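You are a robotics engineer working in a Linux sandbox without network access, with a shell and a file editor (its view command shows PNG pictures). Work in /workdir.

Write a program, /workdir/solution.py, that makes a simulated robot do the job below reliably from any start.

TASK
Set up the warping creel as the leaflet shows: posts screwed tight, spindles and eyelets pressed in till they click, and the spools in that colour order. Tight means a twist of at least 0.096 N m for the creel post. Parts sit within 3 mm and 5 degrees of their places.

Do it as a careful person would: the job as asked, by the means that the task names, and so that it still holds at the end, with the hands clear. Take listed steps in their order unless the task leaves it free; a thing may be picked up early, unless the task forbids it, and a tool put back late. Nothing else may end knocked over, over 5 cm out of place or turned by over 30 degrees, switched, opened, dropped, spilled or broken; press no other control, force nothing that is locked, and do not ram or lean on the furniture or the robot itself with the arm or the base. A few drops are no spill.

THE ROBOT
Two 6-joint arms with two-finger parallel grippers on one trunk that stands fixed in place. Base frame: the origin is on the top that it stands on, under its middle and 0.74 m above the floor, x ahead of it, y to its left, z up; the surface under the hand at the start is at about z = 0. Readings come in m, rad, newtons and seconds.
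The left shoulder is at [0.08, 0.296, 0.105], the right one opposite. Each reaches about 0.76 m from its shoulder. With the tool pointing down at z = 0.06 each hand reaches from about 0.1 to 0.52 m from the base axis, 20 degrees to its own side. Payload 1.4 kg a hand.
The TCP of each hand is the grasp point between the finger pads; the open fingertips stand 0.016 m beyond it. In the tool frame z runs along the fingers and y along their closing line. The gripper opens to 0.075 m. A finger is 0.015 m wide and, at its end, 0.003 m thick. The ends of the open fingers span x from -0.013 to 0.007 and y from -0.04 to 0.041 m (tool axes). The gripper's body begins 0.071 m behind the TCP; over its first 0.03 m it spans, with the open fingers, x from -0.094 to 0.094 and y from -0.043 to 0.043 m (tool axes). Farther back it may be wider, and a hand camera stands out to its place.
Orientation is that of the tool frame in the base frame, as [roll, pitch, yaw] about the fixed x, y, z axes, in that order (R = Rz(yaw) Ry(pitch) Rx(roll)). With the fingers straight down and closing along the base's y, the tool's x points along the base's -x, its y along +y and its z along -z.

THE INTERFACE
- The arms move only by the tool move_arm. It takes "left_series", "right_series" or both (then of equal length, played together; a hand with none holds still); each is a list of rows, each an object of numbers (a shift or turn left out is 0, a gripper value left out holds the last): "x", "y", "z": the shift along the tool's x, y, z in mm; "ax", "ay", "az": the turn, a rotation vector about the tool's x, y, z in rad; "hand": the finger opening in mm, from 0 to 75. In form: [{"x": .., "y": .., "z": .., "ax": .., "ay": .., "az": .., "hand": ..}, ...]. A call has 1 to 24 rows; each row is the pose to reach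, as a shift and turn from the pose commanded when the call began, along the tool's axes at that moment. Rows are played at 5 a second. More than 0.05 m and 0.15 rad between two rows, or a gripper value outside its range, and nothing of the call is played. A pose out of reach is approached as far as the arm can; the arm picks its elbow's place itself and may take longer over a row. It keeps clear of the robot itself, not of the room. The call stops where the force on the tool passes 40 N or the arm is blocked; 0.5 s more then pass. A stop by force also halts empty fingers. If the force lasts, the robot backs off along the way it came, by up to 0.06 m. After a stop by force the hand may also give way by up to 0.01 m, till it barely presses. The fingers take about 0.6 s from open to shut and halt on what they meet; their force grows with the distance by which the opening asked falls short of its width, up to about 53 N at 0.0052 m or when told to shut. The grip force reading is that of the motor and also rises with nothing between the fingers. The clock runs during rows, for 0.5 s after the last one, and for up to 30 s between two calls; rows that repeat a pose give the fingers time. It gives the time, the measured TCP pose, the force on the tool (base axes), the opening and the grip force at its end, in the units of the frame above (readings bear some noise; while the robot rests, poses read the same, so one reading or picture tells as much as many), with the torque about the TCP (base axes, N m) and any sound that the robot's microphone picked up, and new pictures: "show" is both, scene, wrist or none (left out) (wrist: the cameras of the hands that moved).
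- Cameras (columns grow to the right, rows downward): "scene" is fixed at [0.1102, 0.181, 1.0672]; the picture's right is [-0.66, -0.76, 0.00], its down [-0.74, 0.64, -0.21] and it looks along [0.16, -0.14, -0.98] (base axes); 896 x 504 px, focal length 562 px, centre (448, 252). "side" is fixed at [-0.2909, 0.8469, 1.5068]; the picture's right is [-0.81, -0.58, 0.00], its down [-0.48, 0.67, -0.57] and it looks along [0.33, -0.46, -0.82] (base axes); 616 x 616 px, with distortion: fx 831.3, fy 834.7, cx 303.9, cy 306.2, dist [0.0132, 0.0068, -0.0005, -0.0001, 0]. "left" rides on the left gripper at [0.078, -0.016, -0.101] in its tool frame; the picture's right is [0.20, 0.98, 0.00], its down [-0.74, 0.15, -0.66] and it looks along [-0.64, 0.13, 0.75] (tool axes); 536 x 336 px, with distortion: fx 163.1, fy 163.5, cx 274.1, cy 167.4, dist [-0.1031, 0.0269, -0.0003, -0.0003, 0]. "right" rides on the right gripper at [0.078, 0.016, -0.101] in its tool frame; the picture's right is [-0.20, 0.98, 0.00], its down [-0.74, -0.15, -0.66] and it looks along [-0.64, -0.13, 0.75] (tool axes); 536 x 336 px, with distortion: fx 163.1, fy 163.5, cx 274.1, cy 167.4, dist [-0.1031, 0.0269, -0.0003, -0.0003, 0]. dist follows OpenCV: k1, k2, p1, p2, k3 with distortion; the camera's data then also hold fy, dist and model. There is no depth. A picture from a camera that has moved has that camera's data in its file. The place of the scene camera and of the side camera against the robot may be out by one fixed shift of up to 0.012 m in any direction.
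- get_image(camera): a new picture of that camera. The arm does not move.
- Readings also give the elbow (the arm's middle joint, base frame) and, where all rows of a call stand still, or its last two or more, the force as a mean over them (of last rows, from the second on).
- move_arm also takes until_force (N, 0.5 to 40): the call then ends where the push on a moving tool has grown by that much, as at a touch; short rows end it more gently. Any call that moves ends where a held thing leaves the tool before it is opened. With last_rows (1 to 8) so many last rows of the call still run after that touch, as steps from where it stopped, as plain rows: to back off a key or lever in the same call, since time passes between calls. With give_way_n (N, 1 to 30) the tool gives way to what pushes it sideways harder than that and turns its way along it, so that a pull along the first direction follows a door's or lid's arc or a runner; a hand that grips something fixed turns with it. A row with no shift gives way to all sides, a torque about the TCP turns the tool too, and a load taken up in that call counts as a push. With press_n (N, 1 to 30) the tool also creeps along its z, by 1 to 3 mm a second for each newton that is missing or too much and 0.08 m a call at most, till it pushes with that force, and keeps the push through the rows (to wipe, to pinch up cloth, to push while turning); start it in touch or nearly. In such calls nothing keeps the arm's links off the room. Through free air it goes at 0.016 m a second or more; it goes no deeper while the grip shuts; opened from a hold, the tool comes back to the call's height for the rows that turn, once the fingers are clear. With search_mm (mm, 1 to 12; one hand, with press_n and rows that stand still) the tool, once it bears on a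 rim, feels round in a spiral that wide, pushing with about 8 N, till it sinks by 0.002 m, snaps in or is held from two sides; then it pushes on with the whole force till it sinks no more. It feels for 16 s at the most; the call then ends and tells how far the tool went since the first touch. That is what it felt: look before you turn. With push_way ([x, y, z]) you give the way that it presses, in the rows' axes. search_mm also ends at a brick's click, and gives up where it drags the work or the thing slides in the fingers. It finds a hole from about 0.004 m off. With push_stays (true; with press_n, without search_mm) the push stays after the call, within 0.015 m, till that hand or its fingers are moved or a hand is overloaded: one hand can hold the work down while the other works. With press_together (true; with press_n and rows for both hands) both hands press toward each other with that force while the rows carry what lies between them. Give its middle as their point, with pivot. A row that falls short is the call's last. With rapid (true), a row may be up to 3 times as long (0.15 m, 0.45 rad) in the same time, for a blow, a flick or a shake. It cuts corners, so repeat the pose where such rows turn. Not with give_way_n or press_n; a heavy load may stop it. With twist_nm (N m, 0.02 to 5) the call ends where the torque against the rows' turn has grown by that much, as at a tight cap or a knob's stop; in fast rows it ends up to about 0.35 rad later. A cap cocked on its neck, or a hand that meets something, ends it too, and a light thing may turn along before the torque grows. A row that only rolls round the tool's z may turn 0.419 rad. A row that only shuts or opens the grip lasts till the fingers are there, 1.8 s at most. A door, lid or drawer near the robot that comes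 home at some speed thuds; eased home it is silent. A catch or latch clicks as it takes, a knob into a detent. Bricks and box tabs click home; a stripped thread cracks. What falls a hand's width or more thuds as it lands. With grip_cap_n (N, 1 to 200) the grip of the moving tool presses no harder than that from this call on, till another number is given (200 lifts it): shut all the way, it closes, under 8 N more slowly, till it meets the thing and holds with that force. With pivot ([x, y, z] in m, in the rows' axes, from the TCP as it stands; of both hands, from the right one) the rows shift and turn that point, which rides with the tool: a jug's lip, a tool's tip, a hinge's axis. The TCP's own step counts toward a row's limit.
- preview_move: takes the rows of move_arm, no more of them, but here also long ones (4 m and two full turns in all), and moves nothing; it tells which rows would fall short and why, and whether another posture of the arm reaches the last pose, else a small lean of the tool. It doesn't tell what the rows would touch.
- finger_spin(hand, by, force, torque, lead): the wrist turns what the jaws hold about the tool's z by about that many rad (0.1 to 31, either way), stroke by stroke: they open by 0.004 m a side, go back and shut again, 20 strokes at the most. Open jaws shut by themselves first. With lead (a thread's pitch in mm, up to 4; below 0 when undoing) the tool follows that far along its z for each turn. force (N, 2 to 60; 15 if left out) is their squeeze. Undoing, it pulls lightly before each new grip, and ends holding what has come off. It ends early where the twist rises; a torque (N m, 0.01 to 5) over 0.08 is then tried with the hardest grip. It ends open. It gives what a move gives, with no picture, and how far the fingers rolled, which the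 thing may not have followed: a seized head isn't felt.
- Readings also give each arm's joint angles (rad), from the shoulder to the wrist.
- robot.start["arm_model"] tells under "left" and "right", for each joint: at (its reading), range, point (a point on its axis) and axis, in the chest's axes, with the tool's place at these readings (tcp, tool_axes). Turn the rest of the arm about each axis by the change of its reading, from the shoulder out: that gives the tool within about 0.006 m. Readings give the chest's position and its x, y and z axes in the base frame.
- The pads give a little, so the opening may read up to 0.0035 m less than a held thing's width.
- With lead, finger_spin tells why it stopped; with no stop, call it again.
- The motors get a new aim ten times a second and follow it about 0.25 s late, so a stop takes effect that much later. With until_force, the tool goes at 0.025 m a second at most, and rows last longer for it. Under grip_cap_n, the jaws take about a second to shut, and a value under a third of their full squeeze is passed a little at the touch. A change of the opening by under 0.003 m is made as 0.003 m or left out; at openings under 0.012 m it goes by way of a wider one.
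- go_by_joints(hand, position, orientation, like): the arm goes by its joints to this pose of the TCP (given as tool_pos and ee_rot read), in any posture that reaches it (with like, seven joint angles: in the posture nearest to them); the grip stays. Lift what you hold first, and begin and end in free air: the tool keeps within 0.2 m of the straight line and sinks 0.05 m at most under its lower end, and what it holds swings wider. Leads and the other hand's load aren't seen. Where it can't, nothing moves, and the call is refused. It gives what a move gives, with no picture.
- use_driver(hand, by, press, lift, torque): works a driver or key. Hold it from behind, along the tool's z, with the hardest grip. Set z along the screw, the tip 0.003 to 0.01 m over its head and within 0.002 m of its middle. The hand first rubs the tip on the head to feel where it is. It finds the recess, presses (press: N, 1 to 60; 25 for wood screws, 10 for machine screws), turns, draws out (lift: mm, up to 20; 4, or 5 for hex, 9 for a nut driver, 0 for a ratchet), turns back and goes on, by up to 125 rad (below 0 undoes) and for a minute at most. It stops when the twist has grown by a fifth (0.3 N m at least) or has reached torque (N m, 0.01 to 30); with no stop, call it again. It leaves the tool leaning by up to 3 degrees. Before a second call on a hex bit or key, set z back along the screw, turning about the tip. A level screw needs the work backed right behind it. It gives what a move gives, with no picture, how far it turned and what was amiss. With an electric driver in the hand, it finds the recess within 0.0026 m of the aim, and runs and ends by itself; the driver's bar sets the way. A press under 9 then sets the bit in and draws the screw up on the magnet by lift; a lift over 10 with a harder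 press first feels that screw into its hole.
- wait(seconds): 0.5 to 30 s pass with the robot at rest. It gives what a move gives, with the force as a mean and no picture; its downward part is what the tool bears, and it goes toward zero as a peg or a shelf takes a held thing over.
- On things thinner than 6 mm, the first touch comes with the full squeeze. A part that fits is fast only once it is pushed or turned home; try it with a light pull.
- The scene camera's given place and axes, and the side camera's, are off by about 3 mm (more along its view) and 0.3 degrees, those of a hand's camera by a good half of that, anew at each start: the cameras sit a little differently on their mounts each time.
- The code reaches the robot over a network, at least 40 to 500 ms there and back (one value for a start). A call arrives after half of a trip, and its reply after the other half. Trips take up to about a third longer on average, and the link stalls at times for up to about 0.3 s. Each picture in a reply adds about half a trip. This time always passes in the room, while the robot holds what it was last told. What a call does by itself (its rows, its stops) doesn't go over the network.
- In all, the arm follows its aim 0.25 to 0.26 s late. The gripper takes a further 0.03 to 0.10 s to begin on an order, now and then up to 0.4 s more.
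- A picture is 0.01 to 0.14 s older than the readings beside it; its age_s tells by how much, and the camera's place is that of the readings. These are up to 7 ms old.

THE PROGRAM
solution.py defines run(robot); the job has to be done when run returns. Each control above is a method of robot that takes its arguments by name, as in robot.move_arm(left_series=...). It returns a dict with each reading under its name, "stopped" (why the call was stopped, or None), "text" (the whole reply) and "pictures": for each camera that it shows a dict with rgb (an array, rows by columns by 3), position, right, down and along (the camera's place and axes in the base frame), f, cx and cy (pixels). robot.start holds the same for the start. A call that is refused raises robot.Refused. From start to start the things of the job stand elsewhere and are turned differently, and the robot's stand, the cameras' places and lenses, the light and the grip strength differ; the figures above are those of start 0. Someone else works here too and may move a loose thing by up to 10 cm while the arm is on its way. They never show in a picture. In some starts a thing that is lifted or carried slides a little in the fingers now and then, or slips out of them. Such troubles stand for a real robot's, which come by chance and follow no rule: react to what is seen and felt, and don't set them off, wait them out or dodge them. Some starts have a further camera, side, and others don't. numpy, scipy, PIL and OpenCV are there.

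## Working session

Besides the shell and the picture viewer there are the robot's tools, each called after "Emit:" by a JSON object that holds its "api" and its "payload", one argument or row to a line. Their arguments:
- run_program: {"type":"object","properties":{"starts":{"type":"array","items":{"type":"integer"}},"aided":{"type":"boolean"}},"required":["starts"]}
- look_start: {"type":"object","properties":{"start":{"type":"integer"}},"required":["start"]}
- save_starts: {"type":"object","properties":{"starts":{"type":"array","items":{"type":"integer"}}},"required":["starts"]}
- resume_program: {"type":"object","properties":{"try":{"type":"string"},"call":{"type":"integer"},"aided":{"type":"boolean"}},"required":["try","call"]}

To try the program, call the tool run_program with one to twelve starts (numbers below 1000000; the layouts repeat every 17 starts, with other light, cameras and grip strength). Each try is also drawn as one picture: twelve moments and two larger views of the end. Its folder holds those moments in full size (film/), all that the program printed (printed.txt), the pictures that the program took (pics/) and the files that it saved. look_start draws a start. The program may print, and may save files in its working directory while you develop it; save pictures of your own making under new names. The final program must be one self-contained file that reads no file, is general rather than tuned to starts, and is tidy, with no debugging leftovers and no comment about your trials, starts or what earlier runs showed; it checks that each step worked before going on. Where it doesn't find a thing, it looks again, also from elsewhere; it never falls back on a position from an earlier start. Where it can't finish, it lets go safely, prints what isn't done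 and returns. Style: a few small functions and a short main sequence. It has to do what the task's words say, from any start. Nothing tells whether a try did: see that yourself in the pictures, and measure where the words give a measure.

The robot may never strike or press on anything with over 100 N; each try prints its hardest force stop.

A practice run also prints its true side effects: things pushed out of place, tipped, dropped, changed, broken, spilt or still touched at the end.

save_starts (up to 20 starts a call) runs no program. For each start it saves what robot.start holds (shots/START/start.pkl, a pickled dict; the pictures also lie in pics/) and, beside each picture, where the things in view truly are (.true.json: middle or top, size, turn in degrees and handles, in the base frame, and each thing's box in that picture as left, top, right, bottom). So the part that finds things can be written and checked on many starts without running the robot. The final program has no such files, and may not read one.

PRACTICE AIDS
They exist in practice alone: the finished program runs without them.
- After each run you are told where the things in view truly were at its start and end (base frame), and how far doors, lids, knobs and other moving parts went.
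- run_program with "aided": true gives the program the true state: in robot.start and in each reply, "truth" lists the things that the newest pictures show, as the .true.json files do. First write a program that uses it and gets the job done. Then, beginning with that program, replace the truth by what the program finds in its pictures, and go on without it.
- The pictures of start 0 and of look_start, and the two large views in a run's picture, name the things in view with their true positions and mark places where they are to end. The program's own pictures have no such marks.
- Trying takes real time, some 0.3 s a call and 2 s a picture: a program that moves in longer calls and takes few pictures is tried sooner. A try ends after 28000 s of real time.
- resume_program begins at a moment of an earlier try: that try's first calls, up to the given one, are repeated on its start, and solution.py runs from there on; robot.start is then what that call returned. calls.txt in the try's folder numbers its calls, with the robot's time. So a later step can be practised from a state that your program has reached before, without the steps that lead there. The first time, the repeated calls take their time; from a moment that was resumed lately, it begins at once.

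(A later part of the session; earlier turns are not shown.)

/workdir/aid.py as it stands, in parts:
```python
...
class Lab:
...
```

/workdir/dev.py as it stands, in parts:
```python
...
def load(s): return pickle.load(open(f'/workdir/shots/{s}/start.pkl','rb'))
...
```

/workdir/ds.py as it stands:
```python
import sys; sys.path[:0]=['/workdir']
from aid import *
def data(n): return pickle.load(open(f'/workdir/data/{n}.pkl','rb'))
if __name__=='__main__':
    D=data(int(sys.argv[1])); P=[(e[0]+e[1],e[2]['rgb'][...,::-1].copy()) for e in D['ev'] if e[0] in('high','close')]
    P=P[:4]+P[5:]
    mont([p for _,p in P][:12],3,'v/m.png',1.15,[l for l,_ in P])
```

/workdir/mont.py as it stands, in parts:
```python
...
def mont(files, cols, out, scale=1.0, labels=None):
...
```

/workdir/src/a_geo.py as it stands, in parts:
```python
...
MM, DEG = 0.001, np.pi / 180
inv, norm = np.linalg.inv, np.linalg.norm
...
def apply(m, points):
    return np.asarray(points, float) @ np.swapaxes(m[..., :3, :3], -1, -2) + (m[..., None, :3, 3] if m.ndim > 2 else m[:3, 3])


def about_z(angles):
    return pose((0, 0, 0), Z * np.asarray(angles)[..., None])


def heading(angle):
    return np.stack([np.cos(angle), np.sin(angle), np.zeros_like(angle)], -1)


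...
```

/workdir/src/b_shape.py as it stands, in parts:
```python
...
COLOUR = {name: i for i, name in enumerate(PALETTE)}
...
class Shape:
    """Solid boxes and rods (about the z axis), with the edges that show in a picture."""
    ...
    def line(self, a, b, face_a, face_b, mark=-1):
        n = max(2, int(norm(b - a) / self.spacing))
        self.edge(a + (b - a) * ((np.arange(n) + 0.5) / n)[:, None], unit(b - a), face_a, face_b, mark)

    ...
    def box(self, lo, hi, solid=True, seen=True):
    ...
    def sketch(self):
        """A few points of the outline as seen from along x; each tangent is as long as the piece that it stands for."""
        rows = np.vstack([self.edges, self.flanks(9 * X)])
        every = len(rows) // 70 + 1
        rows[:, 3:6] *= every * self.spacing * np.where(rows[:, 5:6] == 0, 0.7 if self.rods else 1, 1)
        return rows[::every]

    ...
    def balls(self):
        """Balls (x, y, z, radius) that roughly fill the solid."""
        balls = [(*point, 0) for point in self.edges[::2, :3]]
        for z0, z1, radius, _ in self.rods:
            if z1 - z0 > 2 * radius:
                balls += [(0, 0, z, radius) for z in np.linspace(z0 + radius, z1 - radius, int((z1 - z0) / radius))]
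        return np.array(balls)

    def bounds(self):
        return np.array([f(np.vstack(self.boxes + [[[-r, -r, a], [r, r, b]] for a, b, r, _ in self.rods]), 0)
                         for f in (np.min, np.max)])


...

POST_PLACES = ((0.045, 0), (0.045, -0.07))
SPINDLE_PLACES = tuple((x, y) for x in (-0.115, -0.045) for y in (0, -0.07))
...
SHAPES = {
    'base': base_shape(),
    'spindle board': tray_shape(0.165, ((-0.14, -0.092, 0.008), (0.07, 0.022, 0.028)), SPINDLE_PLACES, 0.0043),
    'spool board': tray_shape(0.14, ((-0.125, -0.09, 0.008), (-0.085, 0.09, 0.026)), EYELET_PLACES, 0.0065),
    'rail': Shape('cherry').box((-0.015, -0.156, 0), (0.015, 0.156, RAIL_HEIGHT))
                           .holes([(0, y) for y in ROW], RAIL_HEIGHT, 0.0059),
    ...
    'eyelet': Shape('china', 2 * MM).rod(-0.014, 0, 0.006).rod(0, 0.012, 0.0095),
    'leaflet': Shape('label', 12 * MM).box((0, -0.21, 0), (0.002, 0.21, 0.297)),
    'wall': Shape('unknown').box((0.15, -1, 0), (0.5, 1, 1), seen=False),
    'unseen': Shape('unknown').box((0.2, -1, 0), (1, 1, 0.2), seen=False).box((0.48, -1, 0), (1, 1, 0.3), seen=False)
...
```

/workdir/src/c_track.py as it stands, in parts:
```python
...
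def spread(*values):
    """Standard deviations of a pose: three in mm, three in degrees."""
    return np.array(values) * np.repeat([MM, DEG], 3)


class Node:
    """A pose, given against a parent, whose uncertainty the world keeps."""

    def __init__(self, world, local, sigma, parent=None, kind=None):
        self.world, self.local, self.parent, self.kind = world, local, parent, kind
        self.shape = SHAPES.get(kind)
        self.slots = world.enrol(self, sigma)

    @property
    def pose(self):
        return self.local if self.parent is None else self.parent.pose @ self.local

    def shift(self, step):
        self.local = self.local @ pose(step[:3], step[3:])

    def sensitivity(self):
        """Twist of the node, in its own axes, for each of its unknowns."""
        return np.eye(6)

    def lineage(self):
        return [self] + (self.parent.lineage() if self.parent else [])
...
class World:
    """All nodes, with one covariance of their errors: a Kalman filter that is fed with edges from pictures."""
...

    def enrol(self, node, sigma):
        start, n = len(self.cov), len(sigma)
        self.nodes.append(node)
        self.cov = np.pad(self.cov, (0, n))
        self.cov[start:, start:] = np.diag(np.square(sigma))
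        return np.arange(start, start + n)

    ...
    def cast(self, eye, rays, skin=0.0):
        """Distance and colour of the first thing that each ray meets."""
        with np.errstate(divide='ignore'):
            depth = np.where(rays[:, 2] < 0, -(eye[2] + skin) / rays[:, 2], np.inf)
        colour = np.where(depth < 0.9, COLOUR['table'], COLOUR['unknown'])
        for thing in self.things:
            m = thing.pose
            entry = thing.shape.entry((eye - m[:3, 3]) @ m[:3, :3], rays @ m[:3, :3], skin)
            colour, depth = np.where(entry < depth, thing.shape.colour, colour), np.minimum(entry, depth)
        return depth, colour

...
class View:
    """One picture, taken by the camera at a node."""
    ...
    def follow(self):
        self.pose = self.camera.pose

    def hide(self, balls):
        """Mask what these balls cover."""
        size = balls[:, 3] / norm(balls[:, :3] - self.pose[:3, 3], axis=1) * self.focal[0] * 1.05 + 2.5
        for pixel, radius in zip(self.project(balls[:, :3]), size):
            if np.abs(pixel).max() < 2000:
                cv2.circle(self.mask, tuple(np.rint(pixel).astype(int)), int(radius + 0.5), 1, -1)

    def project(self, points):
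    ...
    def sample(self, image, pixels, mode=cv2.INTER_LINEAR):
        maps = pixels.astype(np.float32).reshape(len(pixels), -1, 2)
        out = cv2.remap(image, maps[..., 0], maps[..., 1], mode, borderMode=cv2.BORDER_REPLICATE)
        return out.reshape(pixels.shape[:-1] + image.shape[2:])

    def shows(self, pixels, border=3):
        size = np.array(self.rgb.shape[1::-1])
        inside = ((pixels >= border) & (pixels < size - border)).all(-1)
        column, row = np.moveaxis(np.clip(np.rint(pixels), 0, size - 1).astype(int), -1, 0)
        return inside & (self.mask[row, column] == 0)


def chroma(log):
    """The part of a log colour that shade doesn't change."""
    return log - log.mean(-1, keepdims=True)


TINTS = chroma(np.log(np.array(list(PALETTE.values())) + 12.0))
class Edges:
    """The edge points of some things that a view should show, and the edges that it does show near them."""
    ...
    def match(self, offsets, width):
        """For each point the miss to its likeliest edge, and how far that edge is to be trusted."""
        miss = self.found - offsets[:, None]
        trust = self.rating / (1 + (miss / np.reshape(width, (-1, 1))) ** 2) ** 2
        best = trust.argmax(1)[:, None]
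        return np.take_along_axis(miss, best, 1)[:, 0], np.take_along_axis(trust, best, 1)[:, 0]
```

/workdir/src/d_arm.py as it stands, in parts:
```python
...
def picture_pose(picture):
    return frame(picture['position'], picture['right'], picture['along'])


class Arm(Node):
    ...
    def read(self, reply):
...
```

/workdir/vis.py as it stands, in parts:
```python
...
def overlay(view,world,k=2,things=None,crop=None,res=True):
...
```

View /workdir/v/m.png

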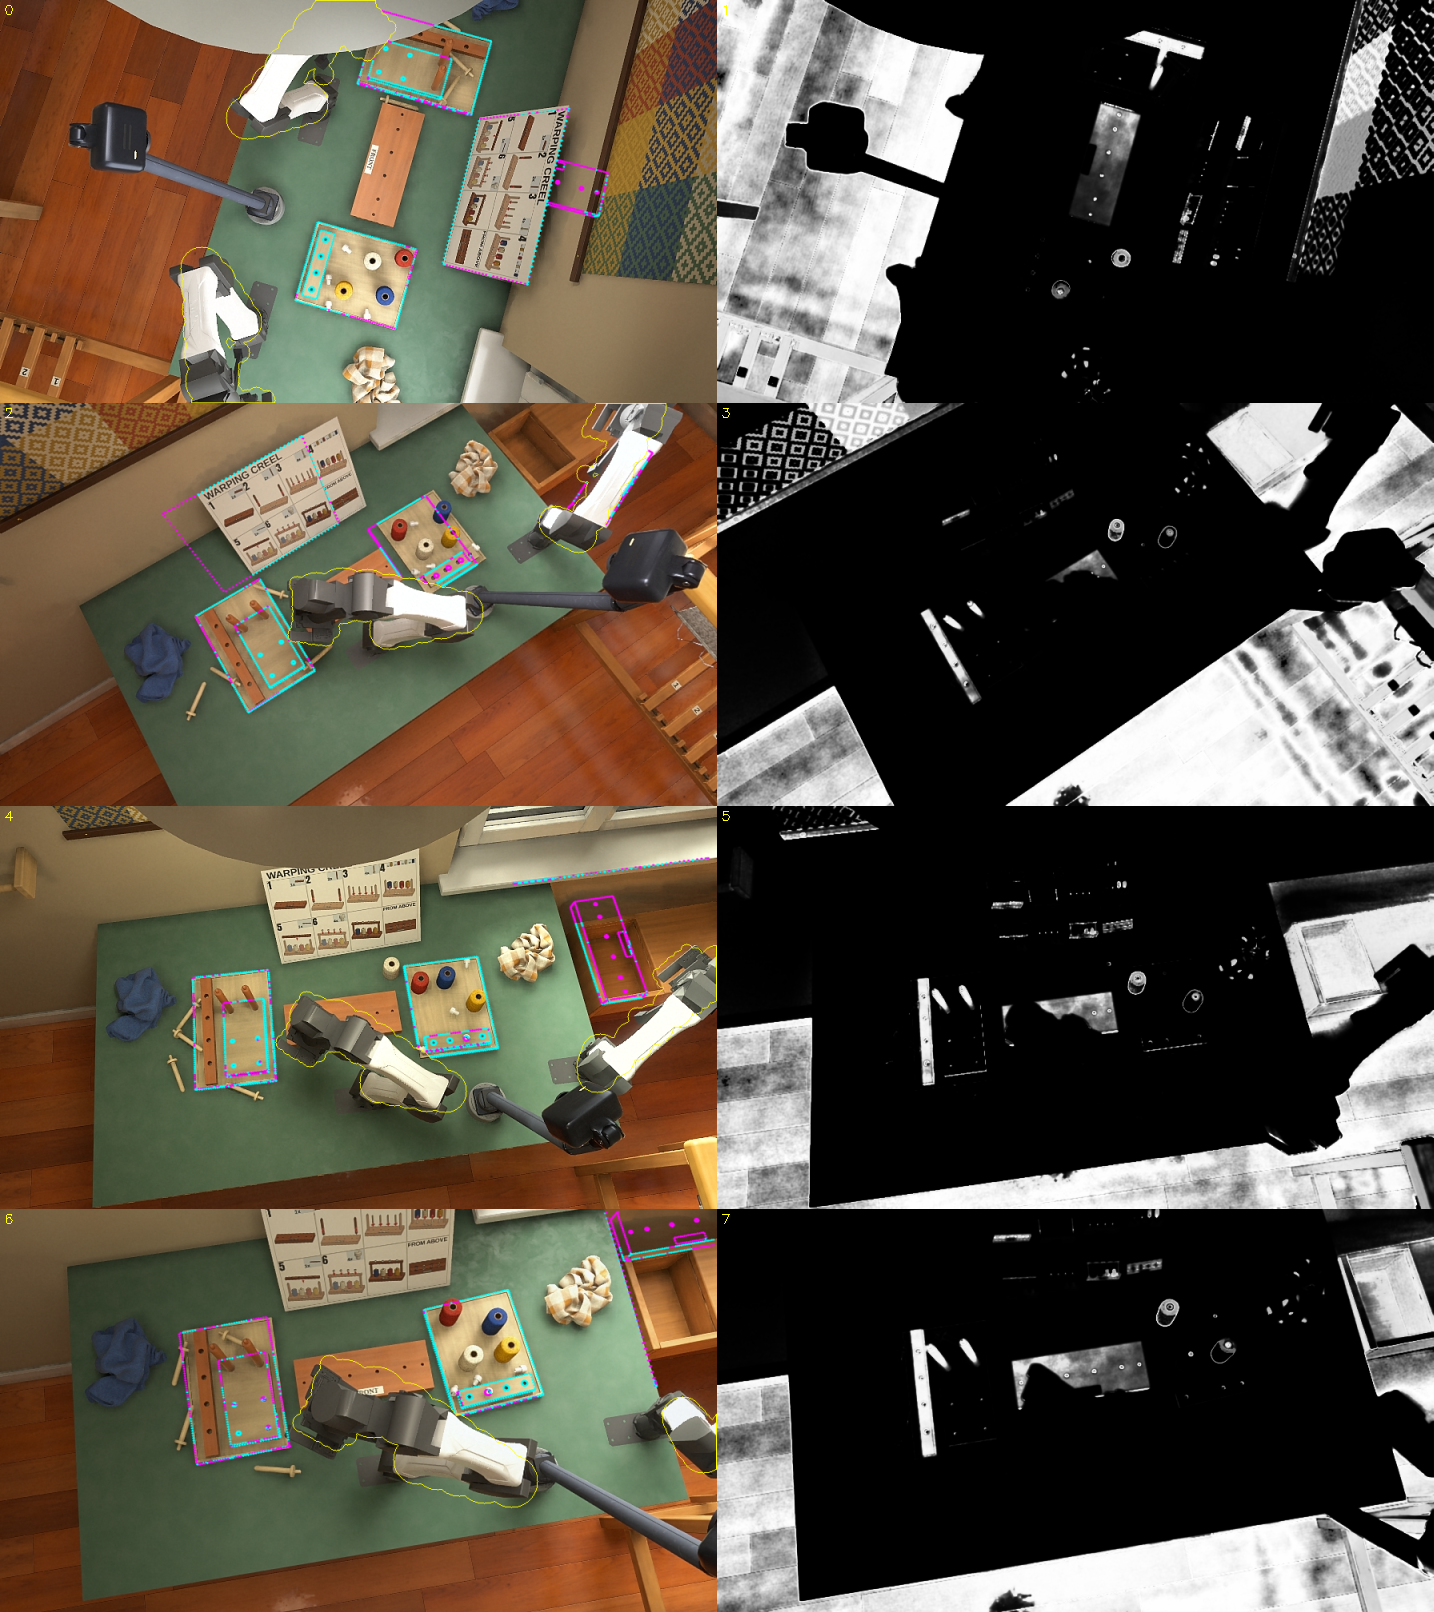

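```bash
cd /workdir && cat > src/c2_find.py <<'E'
from c_track import *

# ---------------------------------------------------------------- finding things in pictures

COLOURS = ('blue', 'white', 'red', 'yellow')
UPRIGHT, LYING, UPSIDE_DOWN = (0, 0), (90 * DEG, 7 * DEG), (180 * DEG, 0)
# The tilts (with their spread) at which a kind of thing may be met.
STANCES = {'leaflet': [(30 * DEG, 0.3 * DEG)], 'post': [UPRIGHT, UPRIGHT, LYING], 'spindle': [LYING, LYING, LYING, UPRIGHT],
           'eyelet': [LYING, LYING, LYING, UPRIGHT, UPSIDE_DOWN], **dict.fromkeys(COLOURS, [UPRIGHT, UPRIGHT, LYING])}
FIELD = np.array([[-0.05, -0.65], [0.68, 1.0]])
RIVALS = TINTS[[COLOUR[name] for name in ('table', 'cherry', 'birch', 'china', 'blue', 'red', 'yellow')]]


def in_field(points):
    return ((points[..., :2] > FIELD[0]) & (points[..., :2] < FIELD[1])).all(-1)


class Ground:
    """The height of the table and of the flat things on it."""

    def __init__(self, world):
        self.heights = np.zeros(np.ceil((FIELD[1] - FIELD[0]) / MM).astype(int)[::-1], np.float32)
        tops = [apply(thing.pose, [(lo[0], lo[1], hi[2]), (hi[0], lo[1], hi[2]), hi, (lo[0], hi[1], hi[2])])
                for thing in world.seen if thing.pose[2, 2] > 0.99 and thing.pose[2, 3] < 0.05 for lo, hi in thing.shape.boxes]
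        for top in sorted(tops, key=lambda top: top[0, 2]):
            cv2.fillConvexPoly(self.heights, np.rint((top[:, :2] - FIELD[0]) / MM).astype(np.int32), float(top[:, 2].mean()))

    def at(self, points):
        cell = np.clip((points[..., :2] - FIELD[0]) / MM, 0, np.array(self.heights.shape[::-1]) - 1).astype(int)
        return self.heights[cell[..., 1], cell[..., 0]]

    def rest(self, shape, places):
        """Poses of a shape let down at places (x, y, yaw, tilt); an upright peg is taken to stand in a hole."""
        m = pose(places[:, :3] * [1, 1, 0], Z * places[:, 2:3]) @ pose((0, 0, 0), Y * places[:, 3:4])
        if shape.rods:
            z, radius = np.array([(z, r) for z0, z1, r, _ in shape.rods for z in np.linspace(z0, z1, 5)]).T
            axis = apply(m, z[:, None] * Z)
            m[:, 2, 3] = (self.at(axis) + radius * np.abs(np.sin(places[:, 3:4])) - axis[..., 2]).max(1)
        m[:, 2, 3] = np.where(np.cos(places[:, 3]) > 0.8, self.at(places), m[:, 2, 3])
        return m


class Clues:
    """The edges of a view that the known things don't account for, next to pixels of a shape's colour."""

    def __init__(self, world, view, shape):
        self.view, self.shape, size = view, shape, view.mask.shape[::-1]
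        grid = np.stack(np.meshgrid(*(np.arange(1.5, n, 4) for n in size)), -1)
        rays = view.rays(grid)
        depth = np.minimum(world.cast(view.pose[:3, 3], rays)[0], 9)
        self.depth, within = (cv2.resize(a.reshape(grid.shape[:2]).astype(np.float32), size, interpolation=cv2.INTER_NEAREST)
                              for a in (depth, in_field(view.pose[:3, 3] + rays * depth[:, None])))
        tint = chroma(cv2.GaussianBlur(view.log, (0, 0), 0.8))
        green = (tint[..., 1] > np.maximum(tint[..., 0], tint[..., 2]) + 0.03) & (within > 0) & (view.mask == 0)
        green = cv2.erode(green.astype(np.uint8), np.ones((9, 9)))
        self.table = np.zeros_like(view.mask)
        if green.any():
            tint -= np.median(tint[green > 0], 0) - TINTS[COLOUR['table']]
            cv2.fillConvexPoly(self.table, cv2.convexHull(cv2.findNonZero(green)), 1)
        self.table = cv2.dilate(self.table, np.ones((25, 25))) * within
        own, nearest = np.square(tint - TINTS[shape.colour]).sum(2), np.min([np.square(tint - rival).sum(2) for rival in RIVALS], 0)
        self.likeness = np.exp(-0.5 * own / (0.13 + 0.3 * norm(TINTS[shape.colour])) ** 2 - 0.5 * np.maximum(own - nearest, 0) / 0.2 ** 2)
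        dx, dy = (cv2.Scharr(view.log, -1, *order) / 32 for order in ((1, 0), (0, 1)))
        field = np.stack([(dx * dx - dy * dy).sum(2), 2 * (dx * dy).sum(2)], -1) / ((dx * dx + dy * dy).sum(2) + 0.07 ** 2)[..., None]
        self.known = view.mask.copy()
        if world.seen:
            edges = Edges(world, view, world.seen)
            for pixel, normal, length in zip(edges.pixels, edges.normal, edges.length):
                ends = np.rint(pixel + np.outer([-0.6, 0.6], normal[::-1] * [1, -1]) * length).astype(int)
                cv2.line(self.known, tuple(ends[0]), tuple(ends[1]), 1, 2)
        field *= (cv2.dilate(self.likeness, np.ones((5, 5))) * (self.known == 0))[..., None]
        self.fields = {blur: np.clip(cv2.GaussianBlur(field, (0, 0), blur) * (0.75 + 0.6 * blur), -1, 1) for blur in (0.7, 1.5, 3)}

    def support(self, poses, blur):
        """For each pose the length of outline that the view should show, and how much of it it does show."""
        view, rows = self.view, self.shape.sketch
        eye = np.einsum('nji,nj->ni', poses[:, :3, :3], view.pose[:3, 3] - poses[:, :3, 3])
        if self.shape.rods:
            poses, eye = poses @ about_z(np.arctan2(eye[:, 1], eye[:, 0])), np.c_[norm(eye[:, :2], axis=1), 0 * eye[:, 0], eye[:, 2]]
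        sight = eye[:, None] - rows[:, :3]
        distance = norm(sight, axis=2)
        facing = np.maximum((sight * rows[:, 6:9]).sum(2), (sight * rows[:, 9:12]).sum(2)) > 0.12 * distance
        pixels = view.project(apply(poses, rows[:, :3]))
        along = view.project(apply(poses, rows[:, :3] + rows[:, 3:6])) - pixels
        length = norm(along, axis=2) + 1e-6
        c, s = np.moveaxis(along, -1, 0) / length
        shown = facing & view.shows(pixels) & (view.sample(self.depth, pixels, cv2.INTER_NEAREST) > distance - 0.02)
        weight = shown * np.minimum(length, 6) / 6
        field = view.sample(self.fields[blur], pixels)
        response = field[..., 0] * (s * s - c * c) - field[..., 1] * 2 * c * s
        return np.stack([weight.sum(1), (weight * response).sum(1)])

    def guesses(self, ground, stances, rng, n=4000):
        """Places (x, y, yaw, tilt, its spread) at which a piece of the shape's outline would lie on an edge of the view."""
        view, field = self.view, self.fields[1.5]
        odds = (np.square(field).sum(2) * self.table).ravel().astype(float) + 1e-12
        row, column = np.unravel_index(rng.choice(len(odds), n, p=odds / odds.sum()), self.table.shape)
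        pixels, angle = np.c_[column, row].astype(float), np.arctan2(*field[row, column].T[::-1]) / 2 + np.pi / 2
        rays, beside = (r / np.maximum(-r[:, 2:], 0.05) for r in (view.rays(pixels), view.rays(pixels + heading(angle)[:, :2])))
        tilt, sway = np.array(stances)[rng.integers(len(stances), size=n)].T
        tilt = tilt + sway * rng.normal(size=n)
        piece = self.shape.sketch[rng.integers(len(self.shape.sketch), size=n)]
        tangent = np.einsum('nij,nj->ni', pose((0, 0, 0), Y * tilt[:, None])[:, :3, :3], piece[:, 3:6])
        yaw = np.arctan2(*(beside - rays).T[1::-1]) - np.arctan2(*tangent.T[1::-1]) + np.pi * rng.integers(2, size=n)
        places = np.c_[view.pose[:2, 3] + rays[:, :2] * view.pose[2, 3], yaw, tilt, sway]
        for _ in range(2):
            points = apply(ground.rest(self.shape, places), piece[:, None, :3])[:, 0]
            places[:, :2] += view.pose[:2, 3] + rays[:, :2] * (view.pose[2, 3] - points[:, 2:]) - points[:, :2]
        return places


def search(world, views, kind, keep=48):
    """Likely poses of a kind of thing that isn't yet known, the best first, with the outline expected and shown."""
    shape, ground, rng = SHAPES[kind], Ground(world), np.random.default_rng(len(world.cov))
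    clues, (lo, hi) = [Clues(world, view, shape) for view in views], shape.bounds()
    ends, size = np.array([lo, hi]) * (Z if shape.rods else 1), norm(hi - lo)

    def support(places, blur, among=clues):
        poses = ground.rest(shape, places)
        return sum(clue.support(poses, blur) for clue in among)

    def merit(places, *arguments):
        return np.where(in_field(places), [-0.2, 1] @ support(places, *arguments), -np.inf)

    def best(places, merits, n):
        """The best places, no two of them alike."""
        marks, chosen = apply(ground.rest(shape, places), ends), []
        for i in np.argsort(-merits)[:12 * n]:
            if len(chosen) < n and (norm(marks[chosen] - marks[i], axis=2).max(1) > 0.008 + 0.08 * size).all():
                chosen.append(i)
        return places[chosen]

    def improve(places, blur, step, n=8):
        tries = np.repeat(places[:, None], n, 1)
        slide = heading(tries[..., 2] + np.pi / 2 * rng.integers(2, size=tries.shape[:2]))[..., :2]
        moves = rng.normal(size=tries.shape) * step * np.where(np.arange(n) < 2, 0, 1)[:, None]
        tries[:, 1, :2] += slide[:, 1] * rng.normal(size=(len(places), 1)) * 0.15 * size
        tries[..., :3] += moves[..., :3] * [1, 1, 1.5 / size]
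        tries[..., 3] += moves[..., 3] * 200 * tries[..., 4]
        return tries[np.arange(len(places)), merit(tries.reshape(-1, 5), blur).reshape(-1, n).argmax(1)]

    seeds = [(clue, clue.guesses(ground, STANCES.get(kind, [UPRIGHT]), rng)) for clue in clues]
    places = np.vstack([best(places, merit(places, 1.5, [clue]), keep) for clue, places in seeds])
    for blur, step, share in ((3, 5, 2), (3, 3.5, 1), (1.5, 2.5, 1), (1.5, 1.5, 0.5), (0.7, 1, 0.5), (0.7, 0.5, 0.3)):
        places = best(places, merit(places, blur), int(share * keep))
        for _ in range(3):
            places = improve(places, blur, step * MM)
    places = best(places, merit(places, 0.7), keep)
    return ground.rest(shape, places), support(places, 0.7).T
E
python3 - <<'E'
s=open('/workdir/src/c_track.py').read()
s=s.replace('''    def enrol(self''','''    @property
    def seen(self):
        return [thing for thing in self.things if thing.shape.seen]

    def enrol(self''')
s=s.replace('''        for thing in self.things:
            m = thing.pose
            entry''','''        for thing in self.seen:
            m = thing.pose
            entry''')
open('/workdir/src/c_track.py','w').write(s)
E
cat > d1.py <<'E'
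from ds import *
# big things from single views
for n in map(int,sys.argv[1:]):
  D=data(n); w=World()
  class R: start=D['start']
  arms={k:Arm(w,R,k) for k in('left','right')}
  def test(tag,v):
    for a in arms.values(): v.hide(np.c_[a.balls(a.q)])
    b=np.r_[dev.BASES[n],0]; out=[]
    for kind,off in(('base',[0,0,0]),('spindle board',[.02,.31,0]),('spool board',[0,-.31,0]),('leaflet',[.215,0,0])):
        P,S=search(w,[v],kind); m=P[0]; d=norm((m[:3,3]-b-off)[:2])*1000; yaw=np.arctan2(m[1,0],m[0,0])/DEG
        out.append('%s %3.0f %4.0f %2.0f %.2f'%('ok ' if d<45 and abs((yaw+90)%180-90 if kind=='base' else yaw)<12 else 'BAD',d,yaw,S[0,0],S[0,1]/max(S[0,0],1e-9)))
    print('%2d %-6s'%(n,tag),' | '.join(out))
  for k in('scene','side'):
    if k in R.start['pictures']: p=R.start['pictures'][k]; test(k,View(p,Node(w,picture_pose(p),np.zeros(6))))
  for e in D['ev']:
        if e[0]=='read': arms[e[1]].aim=e[2]; arms[e[1]].read(e[3])
        if e[0]=='high' and e[1]=='left' and n in(0,4,10): test('left',View(e[2],arms[e[1]].camera))
E
time python3 d1.py 0 1 2 4 5 6 7 8 9 10 11 12 14 15 16
```

```text
 0 scene  ok    2    0 53 0.77 | ok    3   -0 43 0.80 | ok    4    0 44 0.80 | BAD 414   -0 33 0.54
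 0 side   ok   19   -0 44 0.64 | BAD 353 -125 18 0.56 | ok   15   -0 44 0.69 | BAD 608  146 22 0.81
 0 left   ok   29    2 45 0.46 | ok   20    3 34 0.56 | BAD 603 -177 38 0.48 | BAD 353   77 14 0.75
 0 left   ok   24    2 26 0.34 | ok   24    1 34 0.59 | BAD 663   90 37 0.43 | ok   37   -6 15 0.60
 0 left   ok   29    2 43 0.41 | ok   32    2 16 0.81 | BAD 343  -86 30 0.43 | BAD 286    2 29 0.58
 1 scene  ok    1 -180 36 0.65 | ok    2   -0 41 0.79 | ok    2    0 53 0.73 | ok   13   -1 36 0.75
 1 side   ok   22    0 50 0.32 | ok   18   -0 50 0.61 | ok   22    2 45 0.51 | BAD 581 -114 36 0.49
 2 scene  ok    8    0 52 0.76 | ok   10   -0 32 0.78 | ok    6    0 45 0.71 | BAD 599  -90 37 0.61
 2 side   BAD 334  -89 54 0.30 | ok   15   -0 49 0.61 | ok    9   -1 45 0.52 | ok   32   -1 27 0.63
 4 scene  ok    5    0 53 0.68 | ok    6    0 35 0.74 | ok    5    4 41 0.77 | BAD  88    3 39 0.82
 4 side   ok    7   -0 44 0.68 | ok   12   -0 50 0.46 | BAD 847   66 36 0.45 | BAD  92  140 35 0.44
 4 left   BAD 310  -88 36 0.34 | BAD  34 -179 39 0.47 | BAD 584    3 29 0.49 | BAD  89  -78 11 0.74
 4 left   BAD 349  158 29 0.31 | BAD  32  177 29 0.44 | BAD 280   91 27 0.49 | BAD 498  180 17 0.59
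 4 left   ok   24    2 38 0.33 | BAD 628   98 24 0.55 | ok   44    9 45 0.52 | BAD 327    3 29 0.47
 5 scene  ok    5    0 27 0.61 | ok    9    0 43 0.70 | ok    4    0 37 0.82 | BAD  85    0 37 0.83
 5 side   ok   29    0 56 0.66 | BAD 606 -179 41 0.43 | ok   20    1 44 0.68 | BAD 124    1 26 0.57
 6 scene  ok   12 -180 38 0.74 | ok   13   -0 50 0.79 | ok    5    3 46 0.63 | BAD  56    1 34 0.82
 6 side   ok   23 -180 57 0.62 | BAD 633  -86 44 0.35 | ok   14    3 46 0.61 | ok   32    0 30 0.49
 7 scene  ok   13    0 42 0.49 | ok   16   -0 37 0.70 | ok   10    0 37 0.79 | BAD 309   -0 40 0.58
 7 side   ok   11 -180 57 0.61 | BAD 619   -3 38 0.40 | ok    9    1 46 0.66 | BAD 454  110 33 0.57
 8 scene  ok    3    0 53 0.73 | ok    1    0 30 0.63 | ok    6   -0 41 0.70 | BAD  66    3 26 0.70
 8 side   ok    5    0 38 0.77 | ok   13    1 23 0.52 | ok    6    0 44 0.70 | BAD 800   89 18 0.49
 9 scene  ok   12    0 53 0.77 | ok   12   -1 27 0.76 | ok    9   -1 44 0.76 | BAD 268   -2 39 0.57
 9 side   ok   12   -1 36 0.60 | ok   25   -5 50 0.50 | ok   11   -1 53 0.55 | BAD 541  162 25 0.68
10 scene  ok    7 -180 33 0.65 | ok    5   -0 41 0.75 | ok    9    0 53 0.75 | ok   12    1 35 0.75
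10 side   ok   19   -0 55 0.39 | ok   35    2 40 0.46 | ok   19   -2 50 0.56 | ok   33    2 30 0.74
10 left   ok   22   -2 28 0.45 | ok    9   -3 33 0.62 | BAD 597  -91 38 0.41 | BAD 241  -90 19 0.51
10 left   ok   12   -3 30 0.39 | BAD 667  -93 16 0.48 | ok   10   -4 19 0.84 | ok   26   -4 27 0.53
10 left   ok   13   -3 30 0.56 | BAD 433   -3 37 0.33 | ok   10   -3 31 0.65 | BAD 384 -179 30 0.52
11 scene  ok    9    0 52 0.77 | ok    9   -0 41 0.79 | ok   13   -1 43 0.73 | ok   30   -0 35 0.74
11 side   ok    8   -0 38 0.59 | ok    7   -0 37 0.73 | ok    9    0 41 0.43 | BAD 523   -0 46 0.49
12 scene  ok    6    0 36 0.74 | ok    6   -0 45 0.71 | ok    6    0 53 0.72 | BAD 838 -179 24 0.88
12 side   ok   26    0 56 0.67 | BAD 605   -0 32 0.45 | ok   19    0 41 0.66 | BAD 409  175 26 0.56
14 scene  ok    5 -180 32 0.70 | ok    5   -1 48 0.80 | ok    3   -3 53 0.74 | BAD 793  179 23 0.84
14 side   ok   16   -0 58 0.61 | ok   12    1 50 0.56 | BAD 594 -180 54 0.38 | BAD  79    1 27 0.62
15 scene  ok    6    0 33 0.73 | ok    7    0 45 0.85 | ok   26    5 53 0.77 | BAD 607  179 17 0.77
15 side   ok   18   -0 55 0.70 | ok   24   -1 31 0.56 | ok   32    5 42 0.75 | BAD 213  160 38 0.55
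16 scene  ok    5    0 53 0.77 | ok    9   -0 40 0.72 | ok    4    1 46 0.75 | ok   21    1 39 0.71
16 side   ok   21 -179 36 0.60 | ok   17    0 49 0.53 | ok   24    1 44 0.54 | BAD  75   -1 21 0.59
real	0m53.485s
user	0m52.350s
sys	0m1.710s
```

```bash
cd /workdir && cat >> ds.py <<'E'
def truth_world(n):
    D=data(n)
    class R: start=D['start']
    L=Lab(R,n); w=L.w; V=[]
    for e in D['ev']:
        if e[0]=='read': L.arms[e[1]].aim=e[2]; L.arms[e[1]].read(e[3]); continue
        cam=L.arms[e[1]].camera if e[1]!='scene' else Node(w,picture_pose(e[2]),spread(7,7,7,.3,.3,.3))
        v=View(e[2],cam); v.tag=e[0]; v.truth=e[3]
        for a in L.arms.values(): v.hide(np.c_[a.balls(a.q)])
        w.cov=w.fit(v,[t for t in w.things if t.kind in('base','spindle board','spool board','rail','post')],(10,6,3,1.5,.7) if e[0]!='close' else (3,1.5,.7)); V.append(v)
    return L,V
E
cat > d3.py <<'E'
from ds import *
ims=[]
for n in (11,2,7):
    L,V=truth_world(n); lf=L.T['leaflet'][0]
    g=np.stack(np.meshgrid(np.arange(.23,-.23,-.0005),np.arange(.32,-.02,-.0005)),-1); P=apply(lf.pose,np.c_[np.zeros(g[...,0].size),g.reshape(-1,2)]).reshape(*g.shape[:2],3)
    sc=[(v.shows(v.project(P[::20,::20])).mean()/norm(v.pose[:3,3]-lf.pose[:3,3])**.3*(v.focal[0]/163)**.2,i) for i,v in enumerate(V)]
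    for _,i in sorted(sc)[-2:]:
        v=V[i]; im=v.sample(v.rgb,v.project(P))[...,::-1].copy(); cv2.rectangle(im,(40,46),(880,640),(0,255,0),1); ims.append(im)
mont(ims,2,'v/m.png',1)
E
python3 d3.py
```

```text
(no output)
```

View /workdir/v/m.png

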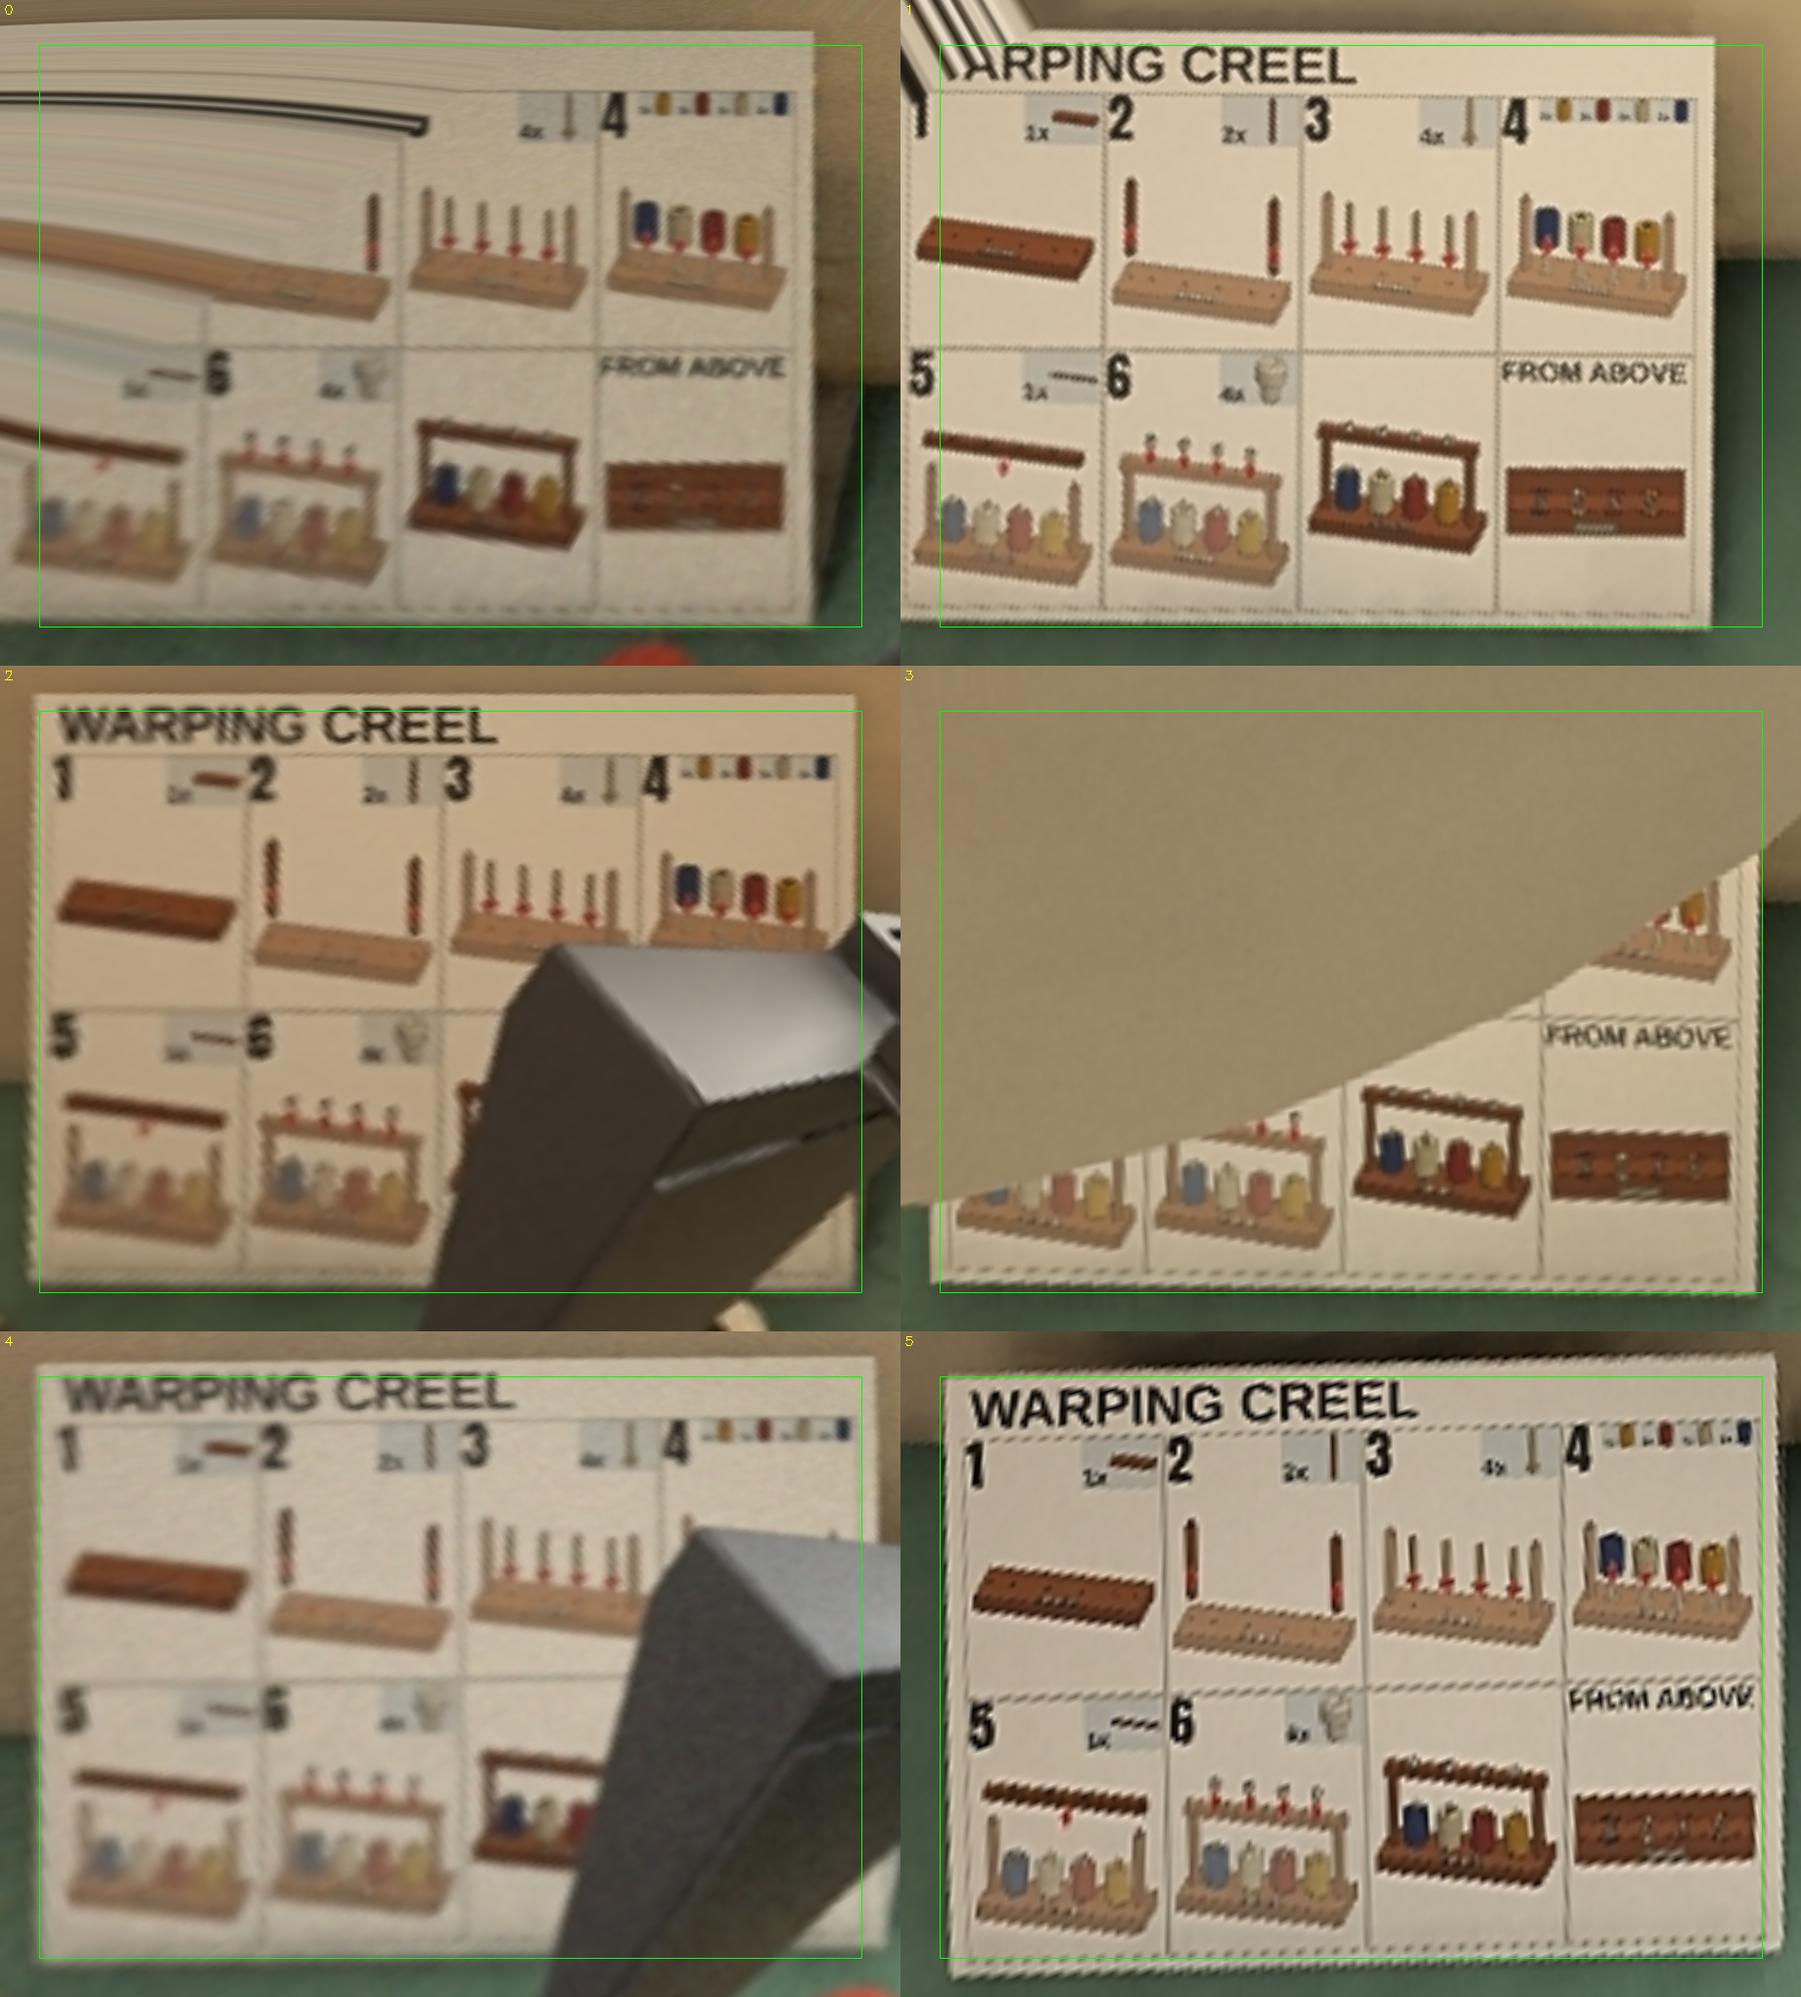

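```bash
cd /workdir && python3 - <<'E'
s=open('src/b_shape.py').read()
s=s.replace("    'leaflet': Shape('label', 12 * MM).box((0, -0.21, 0), (0.002, 0.21, 0.297)),\n","    'leaflet': leaflet_shape(),\n")
s=s.replace('''POST_PLACES = ''','''def leaflet_shape():
    shape = Shape('label', 12 * MM)
    shape.box((0, -0.21, 0), (0.002, 0.21, 0.297), seen=False)
    for left, right, low, high in ((0.21, -0.21, 0, 0.297), (0.1008, -0.1008, 0.138, 0.2666), (-0.1046, -0.196, 0.046, 0.08)):
        corners = np.array([(0, left, low), (0, right, low), (0, right, high), (0, left, high)])
        for a, b in zip(corners, np.roll(corners, -1, 0)):
            shape.line(a, b, -X, -X)
    return shape


POST_PLACES = ''',1)
open('src/b_shape.py','w').write(s)
E
cat > d4.py <<'E'
from ds import *
import c2_find
class Spot:
    def __init__(s,p,m): s.p=p; s.l=inv(p.pose)@m
    pose=property(lambda s:s.p.pose@s.l)
def build(n):
    D=data(n); w=World()
    class R: start=D['start']
    arms={k:Arm(w,R,k) for k in('left','right')}; T={}; V=[]
    def view(p,cam):
        v=View(p,cam)
        for a in arms.values(): v.hide(np.c_[a.balls(a.q)])
        return v
    p=R.start['pictures']['scene']; scene=Node(w,picture_pose(p),spread(7,7,7,.3,.3,.3)); v=view(p,scene)
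    for kind in('base','spindle board','spool board'):
        P,S=search(w,[v],kind); T[kind]=Node(w,P[0],spread(30,30,0,0,0,5),kind=kind)
    w.cov=w.fit(v,w.seen,(3,1.5,.7)); 
    def tr(v):
        E=Edges(w,v,w.seen); E.search(3); m,t=E.match(np.zeros(len(E.pixels)),1.); return '%.2f'%((t*E.share).sum()/E.share.sum())
    out=[tr(v)]; v.camera=Spot(T['base'],v.pose); v.tag='start'; V.append(v)
    for e in D['ev']:
        if e[0]=='read': arms[e[1]].aim=e[2]; arms[e[1]].read(e[3]); continue
        v=view(e[2],arms[e[1]].camera if e[1]!='scene' else scene); v.tag=e[0]; v.truth=e[3]
        w.cov=w.fit(v,w.seen,(10,6,3,1.5,.7) if e[0]=='high' else (3,1.5,.7)); out.append(tr(v))
        v.camera=Spot(T['base'],v.pose); V.append(v)
    for v in V: v.follow()
    print(n,' '.join(out),(T['base'].pose[:2,3]-dev.BASES[n])*1000)
    return w,T,V
if __name__=='__main__':
    for n in map(int,sys.argv[1:]):
        w,T,V=build(n)
        for a in w.nodes:
            if isinstance(a,Arm): a.robot=None
        for v in V: v.camera=None
        pickle.dump((w,T,V),open('data/w%d.pkl'%n,'wb'))
E
time python3 d4.py 0 1 2 4 5 6 7 8 9 10 11 12 14 15 16
```

```text
0 0.54 0.45 0.55 0.59 0.24 0.52 0.53 0.54 0.64 0.55 0.64 0.55 0.11 0.14 0.13 [ 3.9  -4.63]
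1 0.60 0.70 0.66 0.69 0.74 0.42 0.63 0.56 0.70 0.70 0.76 0.74 0.53 0.58 0.68 [0.52 1.65]
2 0.59 0.52 0.66 0.65 0.64 0.44 0.66 0.58 0.66 0.71 0.77 0.67 0.59 0.56 0.55 [3.18 2.94]
4 0.63 0.29 0.66 0.68 0.45 0.39 0.58 0.62 0.56 0.71 0.36 0.47 0.51 0.63 0.61 [ 5.1 -0. ]
5 0.65 0.64 0.70 0.75 0.81 0.53 0.61 0.65 0.68 0.72 0.73 0.65 0.63 0.66 0.65 [1.93 1.1 ]
6 0.55 0.72 0.62 0.70 0.01 0.26 0.35 0.51 0.66 0.66 0.77 0.62 0.58 0.53 0.56 [ 3.42 -4.1 ]
7 0.66 0.44 0.62 0.65 0.74 0.37 0.67 0.64 0.64 0.67 0.78 0.71 0.59 0.64 0.66 [6.69 1.5 ]
8 0.64 0.47 0.60 0.67 0.24 0.42 0.51 0.63 0.60 0.49 0.61 0.54 0.21 0.18 0.35 [ 4.33 -0.44]
9 0.60 0.52 0.63 0.72 0.26 0.53 0.62 [ 4.98 -4.12]
10 0.60 0.74 0.67 0.58 0.24 0.39 0.59 0.62 0.64 0.68 0.63 0.73 0.63 0.71 0.58 [ 0.28 -2.18]
11 0.62 0.44 0.66 0.65 0.54 0.42 0.59 0.61 0.65 0.68 0.60 0.53 0.14 0.19 0.16 [ 0.96 -1.88]
12 0.57 0.77 0.63 0.70 0.23 0.54 0.68 0.57 0.68 0.69 0.74 0.63 0.59 0.62 0.63 [-0.96  0.26]
14 0.57 0.75 0.69 0.66 0.03 0.36 0.54 [ 1.27 -4.8 ]Traceback (most recent call last):
  File "/workdir/d4.py", line 31, in <module>
    w,T,V=build(n)
          ~~~~~^^^
  File "/workdir/d4.py", line 24, in build
    w.cov=w.fit(v,w.seen,(10,6,3,1.5,.7) if e[0]=='high' else (3,1.5,.7)); out.append(tr(v))
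                                                                                      ~~^^^
  File "/workdir/d4.py", line 19, in tr
    E=Edges(w,v,w.seen); E.search(3); m,t=E.match(np.zeros(len(E.pixels)),1.); return '%.2f'%((t*E.share).sum()/E.share.sum())
                         ~~~~~~~~^^^
  File "/workdir/src/c_track.py", line 223, in search
    profile = sum(view.sample(view.log, line + k * along) for k in (-0.8, 0, 0.8)) / 3
              ~~~^^^^^^^^^^^^^^^^^^^^^^^^^^^^^^^^^^^^^^^^^^^^^^^^^^^^^^^^^^^^^^^^^
  File "/workdir/src/c_track.py", line 223, in <genexpr>
    profile = sum(view.sample(view.log, line + k * along) for k in (-0.8, 0, 0.8)) / 3
                  ~~~~~~~~~~~^^^^^^^^^^^^^^^^^^^^^^^^^^^^
  File "/workdir/src/c_track.py", line 154, in sample
    maps = pixels.astype(np.float32).reshape(len(pixels), -1, 2)
ValueError: cannot reshape array of size 0 into shape (0,newaxis,2)

real	0m50.018s
user	1m4.386s
sys	0m0.912s
```

```bash
cd /workdir && cat > d5.py <<'E'
from ds import *
n=int(sys.argv[1]); w,T,V=pickle.load(open('data/w%d.pkl'%n,'rb'))
for t in w.things: t.shape=SHAPES[t.kind]
I=list(map(int,sys.argv[2:])); mont([overlay(V[i],w,1) for i in I],3,'v/m.png',1.1,[str(i) for i in I])
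E
python3 d5.py 0 4 5 6 12 13 14
```

```text
(no output)
```

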